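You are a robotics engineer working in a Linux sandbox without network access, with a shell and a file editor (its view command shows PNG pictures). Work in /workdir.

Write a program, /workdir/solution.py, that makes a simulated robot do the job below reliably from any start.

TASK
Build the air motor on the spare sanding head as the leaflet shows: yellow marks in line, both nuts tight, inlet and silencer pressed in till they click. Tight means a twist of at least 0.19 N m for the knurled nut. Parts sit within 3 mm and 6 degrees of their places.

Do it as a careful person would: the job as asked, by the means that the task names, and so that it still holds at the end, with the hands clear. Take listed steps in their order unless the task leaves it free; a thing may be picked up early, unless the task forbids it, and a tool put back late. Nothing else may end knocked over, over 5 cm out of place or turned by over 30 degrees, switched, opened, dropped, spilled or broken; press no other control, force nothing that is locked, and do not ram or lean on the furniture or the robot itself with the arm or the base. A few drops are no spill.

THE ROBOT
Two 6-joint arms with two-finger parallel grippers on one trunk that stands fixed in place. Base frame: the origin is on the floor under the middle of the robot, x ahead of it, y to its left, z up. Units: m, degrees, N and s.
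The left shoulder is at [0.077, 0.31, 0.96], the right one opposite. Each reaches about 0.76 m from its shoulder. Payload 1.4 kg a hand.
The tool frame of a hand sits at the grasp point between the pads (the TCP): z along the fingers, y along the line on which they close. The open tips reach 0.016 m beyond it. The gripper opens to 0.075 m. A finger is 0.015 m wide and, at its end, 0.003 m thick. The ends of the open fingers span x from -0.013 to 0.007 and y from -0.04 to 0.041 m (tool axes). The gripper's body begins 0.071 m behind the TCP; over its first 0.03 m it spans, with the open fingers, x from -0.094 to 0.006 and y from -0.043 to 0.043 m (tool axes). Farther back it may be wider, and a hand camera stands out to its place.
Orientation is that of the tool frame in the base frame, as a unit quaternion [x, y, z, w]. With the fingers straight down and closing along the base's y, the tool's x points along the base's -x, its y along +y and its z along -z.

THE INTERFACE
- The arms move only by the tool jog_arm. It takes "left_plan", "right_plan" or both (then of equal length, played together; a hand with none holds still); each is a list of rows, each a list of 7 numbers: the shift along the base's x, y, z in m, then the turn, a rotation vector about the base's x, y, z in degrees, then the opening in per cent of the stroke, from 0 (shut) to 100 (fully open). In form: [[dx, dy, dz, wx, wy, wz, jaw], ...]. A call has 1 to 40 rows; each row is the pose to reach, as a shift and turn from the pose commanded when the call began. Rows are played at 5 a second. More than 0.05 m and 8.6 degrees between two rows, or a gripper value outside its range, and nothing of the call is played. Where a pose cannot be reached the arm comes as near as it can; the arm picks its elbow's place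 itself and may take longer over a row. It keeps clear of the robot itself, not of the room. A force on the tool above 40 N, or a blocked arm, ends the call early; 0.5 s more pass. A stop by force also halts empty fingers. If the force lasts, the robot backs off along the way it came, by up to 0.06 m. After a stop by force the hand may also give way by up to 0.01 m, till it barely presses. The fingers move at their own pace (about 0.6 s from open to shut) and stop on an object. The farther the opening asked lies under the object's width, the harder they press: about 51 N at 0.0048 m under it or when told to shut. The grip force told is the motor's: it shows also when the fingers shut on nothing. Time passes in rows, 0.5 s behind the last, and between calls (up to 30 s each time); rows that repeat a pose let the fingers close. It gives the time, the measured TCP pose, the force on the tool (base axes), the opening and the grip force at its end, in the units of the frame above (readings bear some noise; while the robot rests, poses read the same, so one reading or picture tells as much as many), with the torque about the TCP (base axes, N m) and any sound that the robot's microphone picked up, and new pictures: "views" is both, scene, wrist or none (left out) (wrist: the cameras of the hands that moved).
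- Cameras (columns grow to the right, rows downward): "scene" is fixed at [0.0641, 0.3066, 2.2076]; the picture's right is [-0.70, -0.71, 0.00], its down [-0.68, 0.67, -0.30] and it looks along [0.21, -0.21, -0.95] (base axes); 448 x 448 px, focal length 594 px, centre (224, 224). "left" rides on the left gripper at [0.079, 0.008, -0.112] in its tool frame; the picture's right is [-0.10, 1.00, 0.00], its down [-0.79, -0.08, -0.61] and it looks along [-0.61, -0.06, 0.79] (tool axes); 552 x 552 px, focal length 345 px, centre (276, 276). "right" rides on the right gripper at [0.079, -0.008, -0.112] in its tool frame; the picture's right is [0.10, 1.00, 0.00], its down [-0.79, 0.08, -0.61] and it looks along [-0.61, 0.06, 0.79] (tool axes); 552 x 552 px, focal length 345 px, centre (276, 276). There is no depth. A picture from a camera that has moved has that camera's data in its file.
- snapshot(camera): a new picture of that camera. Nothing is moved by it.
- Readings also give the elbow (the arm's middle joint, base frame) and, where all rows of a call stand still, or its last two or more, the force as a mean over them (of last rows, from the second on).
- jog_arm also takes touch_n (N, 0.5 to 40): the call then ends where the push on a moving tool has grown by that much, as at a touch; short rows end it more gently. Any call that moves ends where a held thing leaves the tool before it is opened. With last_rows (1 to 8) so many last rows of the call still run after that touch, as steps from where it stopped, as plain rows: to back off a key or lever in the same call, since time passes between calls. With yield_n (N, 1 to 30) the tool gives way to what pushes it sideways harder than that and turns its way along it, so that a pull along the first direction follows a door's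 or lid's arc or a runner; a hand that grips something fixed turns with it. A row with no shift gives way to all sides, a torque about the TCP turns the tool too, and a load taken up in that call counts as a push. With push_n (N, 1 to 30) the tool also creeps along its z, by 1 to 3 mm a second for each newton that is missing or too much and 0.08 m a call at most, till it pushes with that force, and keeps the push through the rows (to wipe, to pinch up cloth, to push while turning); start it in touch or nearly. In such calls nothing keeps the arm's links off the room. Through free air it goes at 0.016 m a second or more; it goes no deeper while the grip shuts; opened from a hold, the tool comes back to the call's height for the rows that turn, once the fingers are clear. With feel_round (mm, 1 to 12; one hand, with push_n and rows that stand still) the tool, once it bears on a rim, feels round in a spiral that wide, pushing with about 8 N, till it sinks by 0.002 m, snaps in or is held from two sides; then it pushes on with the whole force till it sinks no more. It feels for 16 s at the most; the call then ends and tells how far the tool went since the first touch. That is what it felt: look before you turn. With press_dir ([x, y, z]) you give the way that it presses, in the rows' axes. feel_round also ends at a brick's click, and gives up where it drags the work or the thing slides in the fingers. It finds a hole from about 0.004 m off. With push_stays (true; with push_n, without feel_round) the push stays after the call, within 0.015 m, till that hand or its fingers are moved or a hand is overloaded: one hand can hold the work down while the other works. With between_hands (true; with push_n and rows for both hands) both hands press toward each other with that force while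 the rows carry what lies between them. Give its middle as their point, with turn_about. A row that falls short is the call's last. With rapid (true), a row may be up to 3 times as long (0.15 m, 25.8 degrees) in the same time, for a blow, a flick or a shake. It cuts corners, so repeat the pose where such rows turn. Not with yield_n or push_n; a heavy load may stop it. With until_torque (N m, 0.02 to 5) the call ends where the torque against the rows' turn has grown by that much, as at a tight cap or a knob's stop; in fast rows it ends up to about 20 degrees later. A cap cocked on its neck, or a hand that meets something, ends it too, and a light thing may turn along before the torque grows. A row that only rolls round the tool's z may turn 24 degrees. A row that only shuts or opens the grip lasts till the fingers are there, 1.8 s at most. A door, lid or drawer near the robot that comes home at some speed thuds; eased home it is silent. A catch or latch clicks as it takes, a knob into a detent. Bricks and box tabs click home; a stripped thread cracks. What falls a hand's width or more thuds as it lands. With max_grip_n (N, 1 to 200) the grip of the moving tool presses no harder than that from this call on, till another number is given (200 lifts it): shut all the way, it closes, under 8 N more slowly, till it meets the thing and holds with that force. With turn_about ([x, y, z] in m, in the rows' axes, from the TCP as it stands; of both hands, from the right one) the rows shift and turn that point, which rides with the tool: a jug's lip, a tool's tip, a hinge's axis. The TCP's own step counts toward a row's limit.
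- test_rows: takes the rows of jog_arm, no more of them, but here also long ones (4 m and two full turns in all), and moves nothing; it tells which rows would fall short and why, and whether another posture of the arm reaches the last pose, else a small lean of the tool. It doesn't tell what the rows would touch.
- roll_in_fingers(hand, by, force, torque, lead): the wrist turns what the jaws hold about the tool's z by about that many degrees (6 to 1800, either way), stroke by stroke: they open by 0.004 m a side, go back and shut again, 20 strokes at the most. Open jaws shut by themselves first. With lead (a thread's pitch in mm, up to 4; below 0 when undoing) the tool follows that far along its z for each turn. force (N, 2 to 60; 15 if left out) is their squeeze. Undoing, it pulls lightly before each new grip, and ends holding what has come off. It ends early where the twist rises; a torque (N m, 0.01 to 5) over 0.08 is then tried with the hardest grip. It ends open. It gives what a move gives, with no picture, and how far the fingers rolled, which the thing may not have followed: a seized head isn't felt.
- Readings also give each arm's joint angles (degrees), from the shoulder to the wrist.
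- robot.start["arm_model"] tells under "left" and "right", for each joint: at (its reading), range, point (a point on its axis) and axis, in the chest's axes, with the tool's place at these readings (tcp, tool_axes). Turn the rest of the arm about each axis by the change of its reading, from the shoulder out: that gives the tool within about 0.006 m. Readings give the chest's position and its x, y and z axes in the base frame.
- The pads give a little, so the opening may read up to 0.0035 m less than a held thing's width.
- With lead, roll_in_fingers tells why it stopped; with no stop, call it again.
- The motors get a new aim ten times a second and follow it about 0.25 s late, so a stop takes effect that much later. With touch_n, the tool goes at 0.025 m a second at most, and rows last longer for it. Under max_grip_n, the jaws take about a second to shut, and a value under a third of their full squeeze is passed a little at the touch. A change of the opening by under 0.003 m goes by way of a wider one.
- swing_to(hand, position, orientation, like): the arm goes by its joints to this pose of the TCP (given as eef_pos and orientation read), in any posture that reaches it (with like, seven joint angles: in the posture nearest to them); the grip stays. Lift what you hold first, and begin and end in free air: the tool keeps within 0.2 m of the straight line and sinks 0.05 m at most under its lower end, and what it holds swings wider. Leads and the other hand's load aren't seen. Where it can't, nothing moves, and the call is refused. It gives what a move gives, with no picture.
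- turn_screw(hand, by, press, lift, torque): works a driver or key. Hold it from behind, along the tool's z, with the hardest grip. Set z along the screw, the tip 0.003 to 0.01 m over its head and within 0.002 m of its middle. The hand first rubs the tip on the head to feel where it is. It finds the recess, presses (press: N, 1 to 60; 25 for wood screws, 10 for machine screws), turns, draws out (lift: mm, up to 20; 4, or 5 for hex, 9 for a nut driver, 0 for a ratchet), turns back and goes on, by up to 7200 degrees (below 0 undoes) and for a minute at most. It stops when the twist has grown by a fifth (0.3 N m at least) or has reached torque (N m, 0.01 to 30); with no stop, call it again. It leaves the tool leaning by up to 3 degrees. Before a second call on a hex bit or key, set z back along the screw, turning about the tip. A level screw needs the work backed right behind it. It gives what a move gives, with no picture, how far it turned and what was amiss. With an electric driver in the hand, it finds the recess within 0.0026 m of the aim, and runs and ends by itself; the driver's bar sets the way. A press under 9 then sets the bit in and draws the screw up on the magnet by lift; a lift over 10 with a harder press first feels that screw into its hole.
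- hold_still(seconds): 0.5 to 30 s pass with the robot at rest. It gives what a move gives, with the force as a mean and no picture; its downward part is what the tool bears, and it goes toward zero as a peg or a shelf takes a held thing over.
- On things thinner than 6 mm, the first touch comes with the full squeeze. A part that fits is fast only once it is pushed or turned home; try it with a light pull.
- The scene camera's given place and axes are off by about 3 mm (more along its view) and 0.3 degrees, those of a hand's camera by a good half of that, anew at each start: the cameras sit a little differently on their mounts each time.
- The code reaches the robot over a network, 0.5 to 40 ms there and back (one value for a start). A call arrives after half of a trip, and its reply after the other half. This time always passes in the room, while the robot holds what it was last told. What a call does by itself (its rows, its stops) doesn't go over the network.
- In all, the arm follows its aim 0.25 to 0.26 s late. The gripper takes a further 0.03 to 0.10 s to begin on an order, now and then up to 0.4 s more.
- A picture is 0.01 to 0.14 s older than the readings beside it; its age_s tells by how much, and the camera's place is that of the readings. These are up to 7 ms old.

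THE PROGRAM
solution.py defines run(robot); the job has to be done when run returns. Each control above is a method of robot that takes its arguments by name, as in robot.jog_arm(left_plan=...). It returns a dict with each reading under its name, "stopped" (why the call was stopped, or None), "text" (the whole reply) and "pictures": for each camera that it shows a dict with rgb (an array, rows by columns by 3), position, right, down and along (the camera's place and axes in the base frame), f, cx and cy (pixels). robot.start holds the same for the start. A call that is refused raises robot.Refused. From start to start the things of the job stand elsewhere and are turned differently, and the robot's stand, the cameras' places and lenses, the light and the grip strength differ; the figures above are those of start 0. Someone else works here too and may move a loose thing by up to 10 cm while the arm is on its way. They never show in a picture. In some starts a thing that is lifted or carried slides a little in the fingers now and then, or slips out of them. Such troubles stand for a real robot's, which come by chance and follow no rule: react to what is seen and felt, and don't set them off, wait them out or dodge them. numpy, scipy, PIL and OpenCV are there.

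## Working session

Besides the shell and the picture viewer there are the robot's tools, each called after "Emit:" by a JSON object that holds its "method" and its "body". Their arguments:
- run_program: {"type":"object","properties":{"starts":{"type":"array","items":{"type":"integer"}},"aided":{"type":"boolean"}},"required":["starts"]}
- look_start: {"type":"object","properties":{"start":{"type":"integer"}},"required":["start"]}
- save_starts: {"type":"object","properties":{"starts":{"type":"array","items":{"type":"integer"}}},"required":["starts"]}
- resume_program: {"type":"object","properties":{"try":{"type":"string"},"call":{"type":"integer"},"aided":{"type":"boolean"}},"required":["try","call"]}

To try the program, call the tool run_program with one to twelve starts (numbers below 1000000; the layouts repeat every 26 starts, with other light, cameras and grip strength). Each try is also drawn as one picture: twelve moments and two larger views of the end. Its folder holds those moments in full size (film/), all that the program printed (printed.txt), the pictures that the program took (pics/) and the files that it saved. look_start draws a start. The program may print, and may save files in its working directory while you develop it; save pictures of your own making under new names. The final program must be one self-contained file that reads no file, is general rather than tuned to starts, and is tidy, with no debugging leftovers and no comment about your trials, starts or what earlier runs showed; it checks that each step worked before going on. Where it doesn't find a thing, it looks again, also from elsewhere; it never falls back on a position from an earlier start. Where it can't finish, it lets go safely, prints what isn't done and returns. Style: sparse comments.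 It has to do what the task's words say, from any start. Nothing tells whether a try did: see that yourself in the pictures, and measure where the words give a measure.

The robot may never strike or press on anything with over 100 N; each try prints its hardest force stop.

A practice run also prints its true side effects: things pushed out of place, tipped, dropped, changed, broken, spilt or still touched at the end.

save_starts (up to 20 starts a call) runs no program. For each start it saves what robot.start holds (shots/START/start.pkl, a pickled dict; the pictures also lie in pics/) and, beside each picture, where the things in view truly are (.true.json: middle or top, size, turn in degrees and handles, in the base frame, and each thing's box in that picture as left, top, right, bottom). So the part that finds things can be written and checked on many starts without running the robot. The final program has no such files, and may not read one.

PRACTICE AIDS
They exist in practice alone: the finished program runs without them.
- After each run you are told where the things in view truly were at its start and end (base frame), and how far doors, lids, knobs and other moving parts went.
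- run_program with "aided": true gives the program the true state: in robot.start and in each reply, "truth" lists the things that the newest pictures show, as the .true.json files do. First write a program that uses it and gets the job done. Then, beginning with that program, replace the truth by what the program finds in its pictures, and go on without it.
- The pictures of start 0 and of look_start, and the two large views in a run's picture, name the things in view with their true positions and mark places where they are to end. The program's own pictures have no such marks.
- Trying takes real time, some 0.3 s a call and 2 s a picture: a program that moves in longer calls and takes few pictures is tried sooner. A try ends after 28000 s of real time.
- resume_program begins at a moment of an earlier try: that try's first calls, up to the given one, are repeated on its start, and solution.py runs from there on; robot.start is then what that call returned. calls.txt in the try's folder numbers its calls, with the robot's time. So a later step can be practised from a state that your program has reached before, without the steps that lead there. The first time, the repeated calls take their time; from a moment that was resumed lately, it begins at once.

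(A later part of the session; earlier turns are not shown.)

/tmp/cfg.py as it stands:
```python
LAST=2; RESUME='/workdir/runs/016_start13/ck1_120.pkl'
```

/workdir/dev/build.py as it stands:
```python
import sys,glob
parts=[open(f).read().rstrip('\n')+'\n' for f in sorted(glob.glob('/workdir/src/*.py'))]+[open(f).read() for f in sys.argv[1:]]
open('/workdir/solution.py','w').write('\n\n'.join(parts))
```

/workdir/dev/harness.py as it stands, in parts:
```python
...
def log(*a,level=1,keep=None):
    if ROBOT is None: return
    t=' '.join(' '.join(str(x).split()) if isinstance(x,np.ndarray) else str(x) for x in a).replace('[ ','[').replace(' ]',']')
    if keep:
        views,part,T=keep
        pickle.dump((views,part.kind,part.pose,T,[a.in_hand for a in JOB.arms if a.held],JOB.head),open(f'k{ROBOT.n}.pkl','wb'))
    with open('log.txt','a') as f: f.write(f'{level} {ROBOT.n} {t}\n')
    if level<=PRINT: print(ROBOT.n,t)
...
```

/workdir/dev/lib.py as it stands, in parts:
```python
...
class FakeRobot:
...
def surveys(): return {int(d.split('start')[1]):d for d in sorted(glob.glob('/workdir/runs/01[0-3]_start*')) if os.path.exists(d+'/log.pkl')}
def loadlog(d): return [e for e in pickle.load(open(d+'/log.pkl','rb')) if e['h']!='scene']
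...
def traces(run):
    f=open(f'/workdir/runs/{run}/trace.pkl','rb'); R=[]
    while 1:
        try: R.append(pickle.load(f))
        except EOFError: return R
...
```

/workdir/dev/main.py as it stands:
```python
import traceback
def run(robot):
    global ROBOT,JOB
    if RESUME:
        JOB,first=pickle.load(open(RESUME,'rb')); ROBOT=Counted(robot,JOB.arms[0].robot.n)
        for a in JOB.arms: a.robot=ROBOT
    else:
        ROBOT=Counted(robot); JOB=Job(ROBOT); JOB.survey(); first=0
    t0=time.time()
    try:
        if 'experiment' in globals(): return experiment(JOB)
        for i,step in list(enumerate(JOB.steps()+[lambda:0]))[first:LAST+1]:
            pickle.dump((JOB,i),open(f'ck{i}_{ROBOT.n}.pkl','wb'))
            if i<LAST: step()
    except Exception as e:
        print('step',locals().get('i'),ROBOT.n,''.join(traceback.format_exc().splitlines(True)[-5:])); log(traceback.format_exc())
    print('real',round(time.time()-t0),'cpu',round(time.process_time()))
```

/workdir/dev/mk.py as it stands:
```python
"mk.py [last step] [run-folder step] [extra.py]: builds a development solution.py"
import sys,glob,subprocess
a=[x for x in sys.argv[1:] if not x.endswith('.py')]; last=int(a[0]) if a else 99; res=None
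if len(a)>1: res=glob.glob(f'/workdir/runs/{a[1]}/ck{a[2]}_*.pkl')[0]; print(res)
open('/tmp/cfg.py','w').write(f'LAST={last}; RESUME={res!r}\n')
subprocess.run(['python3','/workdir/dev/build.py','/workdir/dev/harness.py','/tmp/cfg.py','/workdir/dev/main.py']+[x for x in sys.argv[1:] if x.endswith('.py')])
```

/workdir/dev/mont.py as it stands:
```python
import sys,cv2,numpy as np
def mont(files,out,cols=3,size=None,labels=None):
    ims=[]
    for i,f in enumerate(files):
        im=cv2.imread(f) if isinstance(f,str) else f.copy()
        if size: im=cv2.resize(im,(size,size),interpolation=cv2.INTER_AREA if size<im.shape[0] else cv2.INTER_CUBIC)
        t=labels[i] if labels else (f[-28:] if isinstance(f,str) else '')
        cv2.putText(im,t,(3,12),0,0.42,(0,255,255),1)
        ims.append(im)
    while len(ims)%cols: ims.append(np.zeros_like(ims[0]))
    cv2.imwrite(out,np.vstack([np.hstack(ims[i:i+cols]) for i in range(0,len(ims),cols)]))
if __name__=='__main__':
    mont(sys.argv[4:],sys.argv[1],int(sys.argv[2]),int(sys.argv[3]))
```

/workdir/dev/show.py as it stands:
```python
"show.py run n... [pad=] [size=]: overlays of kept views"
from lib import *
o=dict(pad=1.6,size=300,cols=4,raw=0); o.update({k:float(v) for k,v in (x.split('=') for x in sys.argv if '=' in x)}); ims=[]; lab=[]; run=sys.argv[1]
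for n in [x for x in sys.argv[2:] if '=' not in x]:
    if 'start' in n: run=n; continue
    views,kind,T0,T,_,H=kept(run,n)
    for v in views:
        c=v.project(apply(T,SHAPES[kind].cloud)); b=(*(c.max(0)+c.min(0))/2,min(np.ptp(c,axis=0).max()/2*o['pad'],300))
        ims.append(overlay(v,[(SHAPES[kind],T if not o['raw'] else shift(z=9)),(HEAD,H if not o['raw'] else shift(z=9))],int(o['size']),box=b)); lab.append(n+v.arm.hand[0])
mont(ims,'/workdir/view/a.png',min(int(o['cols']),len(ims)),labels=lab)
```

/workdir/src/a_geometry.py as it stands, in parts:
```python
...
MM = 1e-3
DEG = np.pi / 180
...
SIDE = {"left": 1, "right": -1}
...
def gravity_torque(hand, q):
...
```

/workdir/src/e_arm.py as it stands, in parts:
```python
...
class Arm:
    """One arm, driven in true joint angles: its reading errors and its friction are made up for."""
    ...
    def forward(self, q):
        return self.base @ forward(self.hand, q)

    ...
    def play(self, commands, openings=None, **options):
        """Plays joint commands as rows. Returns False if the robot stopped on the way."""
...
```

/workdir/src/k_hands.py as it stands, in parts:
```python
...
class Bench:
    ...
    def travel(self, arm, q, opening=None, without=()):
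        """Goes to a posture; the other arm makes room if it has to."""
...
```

View /workdir/view/a.png

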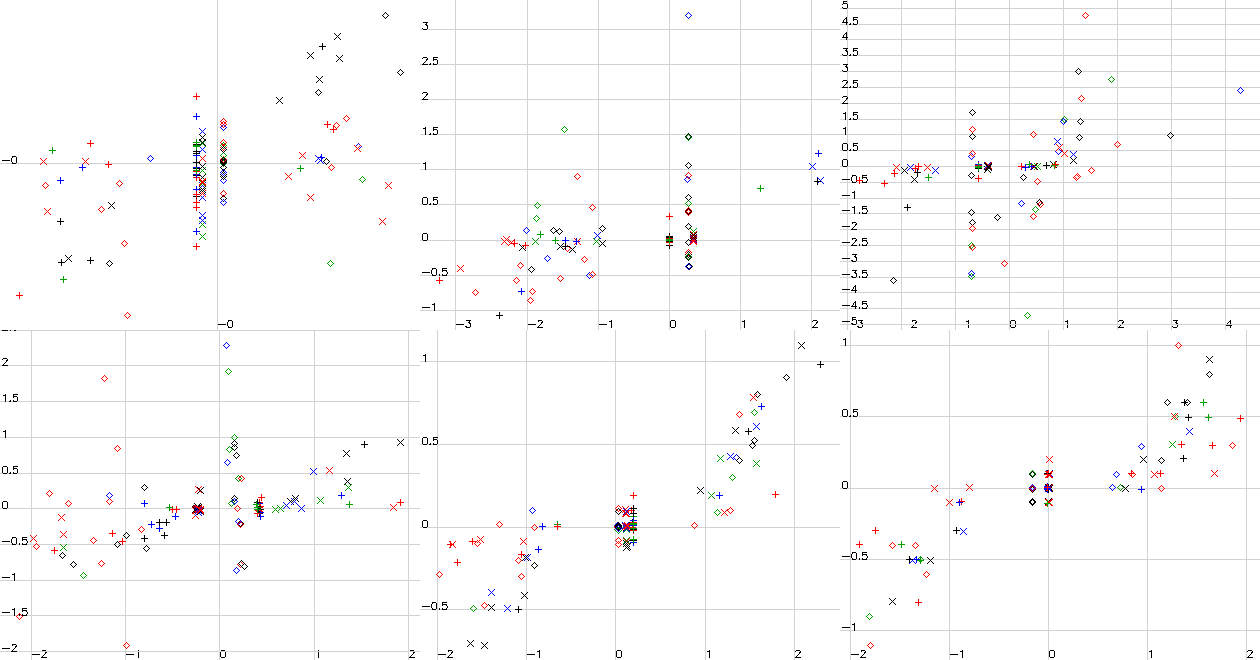

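```bash
cd /workdir/dev && cat > t.py <<'E'
from lib import *
R=traces('018_start13')
for t in R[7:50]:
    e=(np.array(t['reply']['left_eef_pos'])-forward('left',np.array(t['reply']['left_joint angles'])[[0,1,3,4,5,6]]*DEG*[-1,1,1,1,1,1]-[0,0,0,0,np.pi/2,0])[:3,3])/MM
    print(t['n'],len(t['c']),(t['r'][1:4]/DEG).round(1),'c0',((t['c'][0]-t['r0'])[1:4]/DEG).round(1),'mv',((t['r']-t['r0'])[1:4]/DEG).round(2),'st',((t['c'][-1]-t['r'])[1:4]/DEG).round(1),e.round(1))
E
python3 t.py | sed -E 's/  */ /g; s/\[ /[/g; s/ \]/]/g'; grep STOP ../runs/018_start13/log.txt
```

```text
130 7 [55.7 35.3 72.1] c0 [0.9 -1.4 0.8] mv [5.2 -2.28 1.02] st [0.5 -1.8 0.6] [-0.2 -0.6 -0.1]
131 5 [57.5 33.4 69.4] c0 [1.3 -1.4 -0.6] mv [1.82 -1.88 -2.68] st [1.2 -0.4 -0.3] [-0.4 0.2 -0.3]
132 6 [57.5 34.9 73.8] c0 [-0.8 0. 0.8] mv [-0.01 1.45 4.33] st [-1.8 0.1 0.6] [0.2 0.4 -0.]
133 6 [56.8 31.6 75.1] c0 [-0.8 -1.4 0.4] mv [-0.76 -3.29 1.35] st [-1.8 0.3 -0.2] [-0.1 -0.2 0.5]
134 4 [57. 34.6 71.6] c0 [-0.8 0. -0.6] mv [0.26 3.03 -3.5] st [-2.2 -0.1 -0.4] [-0.2 0.4 -0.2]
135 8 [55.5 32.7 71.2] c0 [-0.8 -1.3 0.2] mv [-1.47 -1.91 -0.43] st [-2.3 -0.4 0.5] [-0. 0.3 -0.4]
136 9 [55.8 33. 77.8] c0 [-0.4 0. 0.8] mv [0.25 0.31 6.65] st [-1.8 0.9 0.1] [-0.3 0.4 0.]
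137 8 [55.7 34.2 73.] c0 [-0.8 0. -0.6] mv [-0.11 1.16 -4.85] st [-2.2 0.5 -1.] [0.1 -0.1 0.4]
138 4 [55.4 34.2 72.1] c0 [-0.8 -0.9 -0.6] mv [-0.27 0.02 -0.9] st [-1.2 -0.3 -0.2] [0. -0.2 0.]
139 6 [58.4 35. 70.7] c0 [1.3 0. -0.6] mv [2.98 0.76 -1.44] st [0.4 -0. -0.5] [0.4 -0.5 0.4]
140 7 [56.5 34.9 73.8] c0 [-0.8 0. 0.9] mv [-1.88 -0.06 3.13] st [-2.5 0.9 -0.1] [0.1 -0.5 -0.]
141 7 [55.6 29.3 71.1] c0 [0.1 -1.4 -0.6] mv [-0.88 -5.56 -2.66] st [-0.2 1.8 -1.6] [-0.3 0.5 -0.4]
142 7 [56.7 34.2 72.7] c0 [1.3 0. 0.8] mv [1.06 4.9 1.54] st [2. -2.2 1.6] [-0.5 0.4 -0.]
143 5 [57.7 35.3 74.9] c0 [1.3 -0.1 0.8] mv [1. 1.06 2.24] st [1. -0.4 0.7] [0. -0.5 0.2]
144 6 [57.1 34.9 72.9] c0 [-0.8 -0.5 -0.5] mv [-0.56 -0.38 -2.] st [-2.5 0.7 -0.7] [-0.1 -0.1 -0.2]
145 2 [56.7 31.3 72.4] c0 [-1.9 -2.2 -1.1] mv [-0.41 -3.61 -0.5] st [-1.5 1.4 -0.6] [-0. -0.1 -0.1]
146 3 [57.2 27.8 73.2] c0 [-1.9 -0.7 0.1] mv [0.5 -3.49 0.82] st [-0.2 2.8 -0.7] [-0.2 -0.5 -0.1]
147 4 [60.4 24.4 75.5] c0 [0.3 -0.7 0.1] mv [3.2 -3.4 2.29] st [-2.9 2.7 -2.2] [-0.1 -0.1 -0.1]
148 3 [62. 19.7 77.4] c0 [-1.5 0.3 0.1] mv [1.58 -4.7 1.92] st [-1.3 4.3 -1.8] [-0.3 -0.4 0.1]
149 4 [62.8 22.1 78.1] c0 [0.3 4.3 0.1] mv [0.86 2.4 0.64] st [-0.6 1.9 -0.6] [0. 0.2 -0.4]
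150 3 [64.3 24.9 78.2] c0 [0.3 1.9 0.1] mv [1.46 2.76 0.07] st [-1.2 -0.9 0.] [0.3 0.2 0.1]
151 4 [63.8 25.2 77.3] c0 [-1.1 -0.7 0.2] mv [-0.5 0.32 -0.86] st [0.8 -1. 1.] [0. 0.3 0.]
152 3 [64.1 22.7 78.3] c0 [-1.9 -0.7 0.2] mv [0.31 -2.49 1.] st [-0. 1.8 -0.8] [-0. -0.1 -0.1]
153 1 [63.9 23.6 77.9] c0 [0.3 1.3 -1.] mv [-0.21 0.91 -0.38] st [0.5 0.4 -0.6] [-0.1 -0. -0.]
154 2 [64.4 23.5 78.] c0 [-1.1 1.5 -1.6] mv [0.47 -0.13 0.08] st [-0.2 0.5 0.1] [0.1 -0.1 0.4]
155 2 [64.8 23. 78.2] c0 [0.3 0.5 -1.8] mv [0.42 -0.48 0.21] st [-0.2 1. -0.1] [-0. 0.3 0.1]
156 4 [64.9 24.4 78.3] c0 [-2. 1. 0.2] mv [0.14 1.42 0.1] st [0.1 -0.4 0.1] [-0.2 0.1 -0.3]
157 2 [64.2 24.1 78.] c0 [-2.7 1.2 -0.8] mv [-0.75 -0.32 -0.29] st [1. -0.1 0.5] [-0.1 -0. 0.2]
158 2 [65.1 21. 79.8] c0 [-1.3 -0.1 -1.2] mv [0.91 -3.08 1.83] st [-0.6 3. -1.7] [-0.3 0.1 0.1]
159 3 [65.2 22. 80.7] c0 [-1.5 3. 0.2] mv [0.12 0.98 0.85] st [-1.7 2. -0.7] [0. -0.3 -0.]
160 2 [66.1 22.7 81.5] c0 [0.3 2. -1.1] mv [0.93 0.68 0.84] st [-0.7 1.3 -0.7] [0.3 -0.4 -0.2]
161 3 [66.3 24.1 81.] c0 [-0.9 1.3 -0.8] mv [0.16 1.41 -0.55] st [-1.1 -0.1 -0.2] [0.1 0.3 0.1]
162 2 [65.4 26.2 80.2] c0 [-1.9 1.3 0.2] mv [-0.86 2.13 -0.78] st [1.1 -2.2 1.] [-0.2 0.3 -0.4]
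163 1 [66.9 29.2 80.] c0 [0.3 1.3 0.2] mv [1.48 2.99 -0.2] st [-1.2 -1.7 0.4] [-0.1 0.2 -0.1]
164 1 [66.5 30.9 79.2] c0 [0.3 -0.7 0.3] mv [-0.38 1.7 -0.81] st [0.7 -2.4 1.1] [-0.1 0.3 -0.3]
165 3 [65.8 32.1 77.3] c0 [-1.9 -0.7 -1.] mv [-0.74 1.17 -1.91] st [-1.2 -1.9 0.9] [0.1 -0.3 0.1]
166 3 [65.7 33.1 76.5] c0 [-1.4 0.4 -1.3] mv [-0.12 1.01 -0.77] st [0.4 -1.7 1.] [0. 0.2 0.3]
167 1 [65.8 31.3 75.9] c0 [-1.6 -0.7 -1.7] mv [0.13 -1.76 -0.66] st [-1.8 1.1 -1.] [-0.4 -0.4 -0.1]
168 3 [65.8 32.3 75.1] c0 [0.3 -0.7 0.2] mv [-0.04 0.93 -0.77] st [0.3 -1.6 1.] [0.3 -0.2 0.5]
169 2 [65.5 30.3 75.5] c0 [-1.2 -0.7 0.2] mv [-0.27 -1.97 0.43] st [-0.9 1.3 -0.2] [-0. -0.3 0.1]
170 3 [65.3 30.7 75.3] c0 [0.3 -0.7 0.2] mv [-0.18 0.4 -0.22] st [0.5 -1.1 0.4] [0. -0.1 -0.]
171 3 [65.8 32.2 74.4] c0 [0.3 1. -1.5] mv [0.52 1.49 -0.94] st [-0.3 -2.2 1.2] [0.2 0.1 -0.2]
172 3 [65.5 29.6 74.5] c0 [-2.1 -0.7 -1.2] mv [-0.36 -2.58 0.1] st [0.6 1.9 0.1] [0.1 0.2 -0.7]
```

```bash
cd /workdir/dev && cat > x1.py <<'E'
def experiment(J):
    arm=J.arms[0]
    for q3,q2 in ((35,52),(55,42)):
        J.travel(arm,np.array([0,q2,q3,62,0,0])*DEG); c=arm.reading.copy(); arm.play([c])
        for d in ([0]*6,[0,0,0,0,0,5],[0,0,0,0,2,0],[1,0,0,0,0,0],[0,0,0,3,0,0],[0,3,0,0,0,0],[0,0,3,0,0,0],[0,-2,4,-2,0,0]):
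            o=[]
            for s in (1,-1,1,-1,0):
                arm.play([c+s*np.array(d)*DEG]*2); o.append(' '.join(f'{x:.1f}' for x in (arm.reading-arm.command)[1:4]/DEG))
            log(d,' | '.join(o))
E
python3 mk.py 2 016_start13 1 x1.py
```

```text
/workdir/runs/016_start13/ck1_120.pkl
```

Emit:
{"method": "resume_program", "body": {"try": "016_start13", "call": 120, "aided": true}}

```text
start 13: the program ran to its end; ended at 238 s after 84 calls; force stops 0; side effects: none; picture: runs/019_start13/film.png
truly, at the start (base frame, m): ball bearing middle [0.387, 0.177, 0.744], turned 68.0 degrees; ball bearing middle [0.29, -0.044, 0.744], turned 87.0 degrees; motor shaft middle [0.573, 0.298, 0.781], turned -110.0 degrees; end plate middle [0.288, -0.135, 0.745], turned -13.0 degrees; end plate middle [0.299, -0.266, 0.745], turned -125.0 degrees; rotor middle [0.492, 0.203, 0.755], turned -8.0 degrees; motor cylinder middle [0.328, 0.379, 0.755], turned -4.0 degrees; vane middle [0.492, 0.38, 0.761], turned -110.0 degrees; vane middle [0.522, 0.369, 0.761], turned -110.0 degrees; vane middle [0.553, 0.358, 0.761], turned -110.0 degrees; vane middle [0.583, 0.347, 0.761], turned -110.0 degrees; vane middle [0.613, 0.336, 0.761], turned -110.0 degrees; motor cover middle [0.505, -0.198, 0.754], turned 87.0 degrees; washer middle [0.407, -0.315, 0.757], turned -90.0 degrees; washer middle [0.407, -0.359, 0.757], turned -90.0 degrees; knurled nut middle [0.435, -0.482, 0.749], turned 16.0 degrees
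truly, at the end (base frame, m): ball bearing middle [0.387, 0.177, 0.744], turned 68.0 degrees; ball bearing middle [0.44, -0.002, 0.806], turned 105.0 degrees; motor shaft middle [0.573, 0.298, 0.781], turned -110.0 degrees; end plate middle [0.288, -0.135, 0.745], turned -13.0 degrees; end plate middle [0.299, -0.266, 0.745], turned -125.0 degrees; rotor middle [0.492, 0.203, 0.755], turned -8.0 degrees; motor cylinder middle [0.328, 0.379, 0.755], turned -4.0 degrees; motor cover middle [0.505, -0.198, 0.754], turned 87.0 degrees; washer middle [0.407, -0.315, 0.757], turned -90.0 degrees; washer middle [0.407, -0.359, 0.757], turned -90.0 degrees; knurled nut middle [0.435, -0.482, 0.749], turned 16.0 degrees; knurled nut middle [0.501, -0.443, 0.749], turned 83.0 degrees; air inlet middle [0.474, -0.397, 0.762], turned -95.0 degrees; silencer middle [0.381, -0.252, 0.764], turned 5.0 degrees; vane block middle [0.545, 0.337, 0.754], turned -110.0 degrees; leaflet middle [0.709, 0.01, 0.873], turned -87.0 degrees
```

```bash
cd /workdir/dev && ./lg 019_start13 0 999
```

```text
127 [0, 0, 0, 0, 0, 0] .1 -.1 .3 | .2 -.1 .3 | .1 -.0 .3 | .2 -.0 .3 | .2 -.0 .3
132 [0, 0, 0, 0, 0, 5] .2 .3 .2 | .1 .5 .1 | .2 .3 .2 | .1 .4 .1 | .1 .5 .1
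137 [0, 0, 0, 0, 2, 0] .1 .6 .1 | .2 .9 -.1 | .1 .9 -.1 | .1 1.0 -.1 | .2 1.8 -.7
142 [1, 0, 0, 0, 0, 0] .1 1.4 -.8 | .0 .1 -.3 | .1 .8 -.3 | -.0 .9 -.3 | .1 .7 -.2
147 [0, 0, 0, 3, 0, 0] .1 .8 -1.0 | .0 -.9 1.6 | -.1 -.2 -1.1 | -.2 -.8 2.2 | -.1 -1.6 -.0
152 [0, 3, 0, 0, 0, 0] -1.4 -.5 .0 | 1.7 -1.1 .6 | -2.1 .9 .3 | 2.4 .4 .1 | -.4 .2 .1
157 [0, 0, 3, 0, 0, 0] -.2 -.7 .3 | -.5 -1.7 .2 | .5 -3.1 1.1 | 2.3 -7.0 3.0 | 3.5 -3.4 2.6
162 [0, -2, 4, -2, 0, 0] 3.5 -3.8 2.7 | -1.0 -.8 -.3 | 2.6 -.9 1.6 | -1.7 .7 -1.1 | 1.0 -.2 .9
169 [0, 0, 0, 0, 0, 0] .1 .1 .0 | .1 .1 .0 | .0 .1 .0 | .0 .1 .0 | .0 .1 .0
174 [0, 0, 0, 0, 0, 5] .1 .1 -.0 | .1 .1 -.0 | .1 .1 -.0 | .1 .1 -.0 | .1 -.0 -.0
179 [0, 0, 0, 0, 2, 0] .1 .1 -.0 | .0 .1 -.0 | .0 .0 -.0 | .1 .1 -.0 | .1 .1 -.0
184 [1, 0, 0, 0, 0, 0] .0 .1 -.0 | .0 .1 -.0 | .0 .1 .0 | .0 .1 -.0 | .1 .1 -.0
189 [0, 0, 0, 3, 0, 0] .0 .1 -.5 | .1 .1 1.1 | .0 .1 -.9 | .1 .0 1.0 | .1 .0 -1.0
194 [0, 3, 0, 0, 0, 0] -1.5 .2 -1.0 | 1.7 -.0 -.6 | -1.6 .8 -.7 | 1.4 .5 -.5 | -1.5 .7 -.7
199 [0, 0, 3, 0, 0, 0] -1.3 -1.2 -.3 | -.5 -.3 .3 | -.2 -.7 .5 | -.4 1.6 -.1 | -.3 -.4 -.0
204 [0, -2, 4, -2, 0, 0] 1.7 -.8 .9 | -1.3 .6 -1.2 | 2.2 -.5 .7 | -1.9 1.6 -1.6 | .4 -.4 .5
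```

```bash
cd /workdir/dev && cat > t.py <<'E'
from lib import *
D=[]
for s,d in surveys().items():
    L=loadlog(d)
    for h in SIDE:
        prev=None
        for e in L:
            if e['h']!=h: continue
            a=Arm(FakeRobot(e['reply']),h)
            if prev is not None: D.append((s*2+(h=='left'),a.reading,e['command']-a.reading,a.reading-prev,gravity_torque(h,a.reading)))
            prev=a.reading
I,Q,S,M,G=(np.array(c) for c in zip(*D))
for j in range(6):
    k=(abs(M[:,j])>3*DEG)&(Q[:,2]>55*DEG); s=np.sign(M[k,j]); g=G[k,j]; A=np.c_[s,s*abs(g),1+0*g,g]; y=S[k,j]/DEG
    w=np.ones(len(y))
    for _ in range(5): p=np.linalg.lstsq(A*w[:,None],y*w,rcond=None)[0]; r=y-A@p; w=1/np.sqrt(1+(r/.4)**2)
    per=[];res=[]
    for i in set(I):
        m=(I[k]==i)&(abs(r)<1)
        if len(set(s[m]))>1: c=np.linalg.lstsq(A[m][:,[0,2]],r[m],rcond=None)[0]; per.append(c); res+=list(r[m]-A[m][:,[0,2]]@c)
    print(j,k.sum(),'g',np.percentile(g,[5,95]).round(1),'a,b,c,d',p.round(3),'mad',(1.48*np.median(abs(r))).round(2),'per-arm sd width,centre',np.std(per,0).round(2),'res',np.std(res).round(2))
E
python3 t.py
```

```text
0 229 g [0. 0.] a,b,c,d [ 0.31   0.    -0.002  0.   ] mad 0.17 per-arm sd width,centre [0.07 0.06] res 0.17
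1 292 g [5.4 9.5] a,b,c,d [ 0.273  0.133 -0.222  0.   ] mad 0.25 per-arm sd width,centre [0.08 0.09] res 0.25
2 267 g [4.6 5.2] a,b,c,d [ 1.583 -0.124 -1.612  0.304] mad 0.34 per-arm sd width,centre [0.14 0.13] res 0.32
3 250 g [0.2 0.8] a,b,c,d [ 0.848  0.198  0.176 -0.417] mad 0.29 per-arm sd width,centre [0.15 0.09] res 0.24
4 196 g [-0.1  0.2] a,b,c,d [ 0.864  0.368 -0.021 -1.273] mad 0.16 per-arm sd width,centre [0.1  0.06] res 0.13
5 256 g [0. 0.] a,b,c,d [ 1.07   0.    -0.017  0.   ] mad 0.24 per-arm sd width,centre [0.1  0.09] res 0.19
```

```bash
cd /workdir/dev && ./lg 016_start0 215 290 2 | grep -v land; python3 show.py 016_start0 $(ls ../runs/016_start0/ | grep '^k2' | tail -4 | sed 's/^k//;s/.pkl//') size=330 pad=2.2
```

```text
217 held [-.1 -.3 -.1 0 -.1 .4] .68 259
217 mate [.2 .1 0 -.8 1.6 0] .98 55
217 engage [4.3 2.1 -.8 0 -.7 0] aside 4.99 
220 held [0 0 0 0 0 .2] .66 261
220 mate [-.1 -.1 0 1.9 -.5 0] .97 51
220 engage [1.1 .8 3.7 .9 -.9 0] aside .67 
221 slide [-1.8 .1 12.7 -.5 .9 .3] 21
222 slide [-2.2 -.1 -1.6 -.3 .7 .3] 0
227 inspect [0 -.5 .2 .3 .1 -.4] .73 326
227 FETCH cylinder [.311 .011 .74] right 1.77 pitch 25
230 relocate cylinder [-2.4 3.6 .3 0 0 .2] .8 205
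232 relocate cylinder [-.5 -.5 .7 .2 -.1 -.1] .77 205
232 pick miss [.1 -2.4 -2.2] [-.2 -.5 -.2]
237 width 57.8 46.4
242 weigh cylinder [-5.4 -.6 -5.4 -.5] [-.1 .1 -3.]
248 held [.1 0 -.3 .3 -.3 -.1] .83 358
248 engage [2.3 1.9 .3 0 -.5 .2] aside 2.97 
251 held [-.3 0 .3 -.1 -.1 -.2] .85 358
251 engage [-.1 .2 5.6 .3 -.7 -.3] aside .9 
252 slide [-.3 -.2 30.4 -.5 1.1 0] 42
253 slide [-.7 .3 -.8 -.4 .9 .1] 8
258 inspect [.2 0 .3 -.2 .1 0] .83 374
258 FETCH vane [.508 .371 .746] left 1.22 pitch 20
260 relocate vane [.4 .2 -1.1 0 0 -.8] .85 46
262 relocate vane [.4 .3 .2 -.1 0 .1] .82 48
262 pick miss [-2.7 .7 -4.9] [-.1 .5 .1]
268 width 10.1 13.5
273 weigh vane [-1.9 2.6 -2.1 1.4] [-.1 -.2 0]
278 held [1.2 0 -3.7 .1 -.7 0] .84 105
278 mate [.1 .1 0 0 0 -3.3] .59 76
278 engage [4.1 1. -7. 0 .4 -3.2] aside 5.43 
281 held [-.5 0 -.2 .1 -2.1 -.1] .64 89
281 mate [0 -.1 -.2 0 0 -10.1] .74 106
281 engage [.9 1.1 -10.4 .5 2.6 -10.3] aside 2.76 
284 held [-.3 -.1 .2 .1 0 .2] .69 88
284 mate [0 0 0 0 0 0] .0 5
284 engage [-.4 .4 -8. .3 .3 .2] aside 1.22 
```

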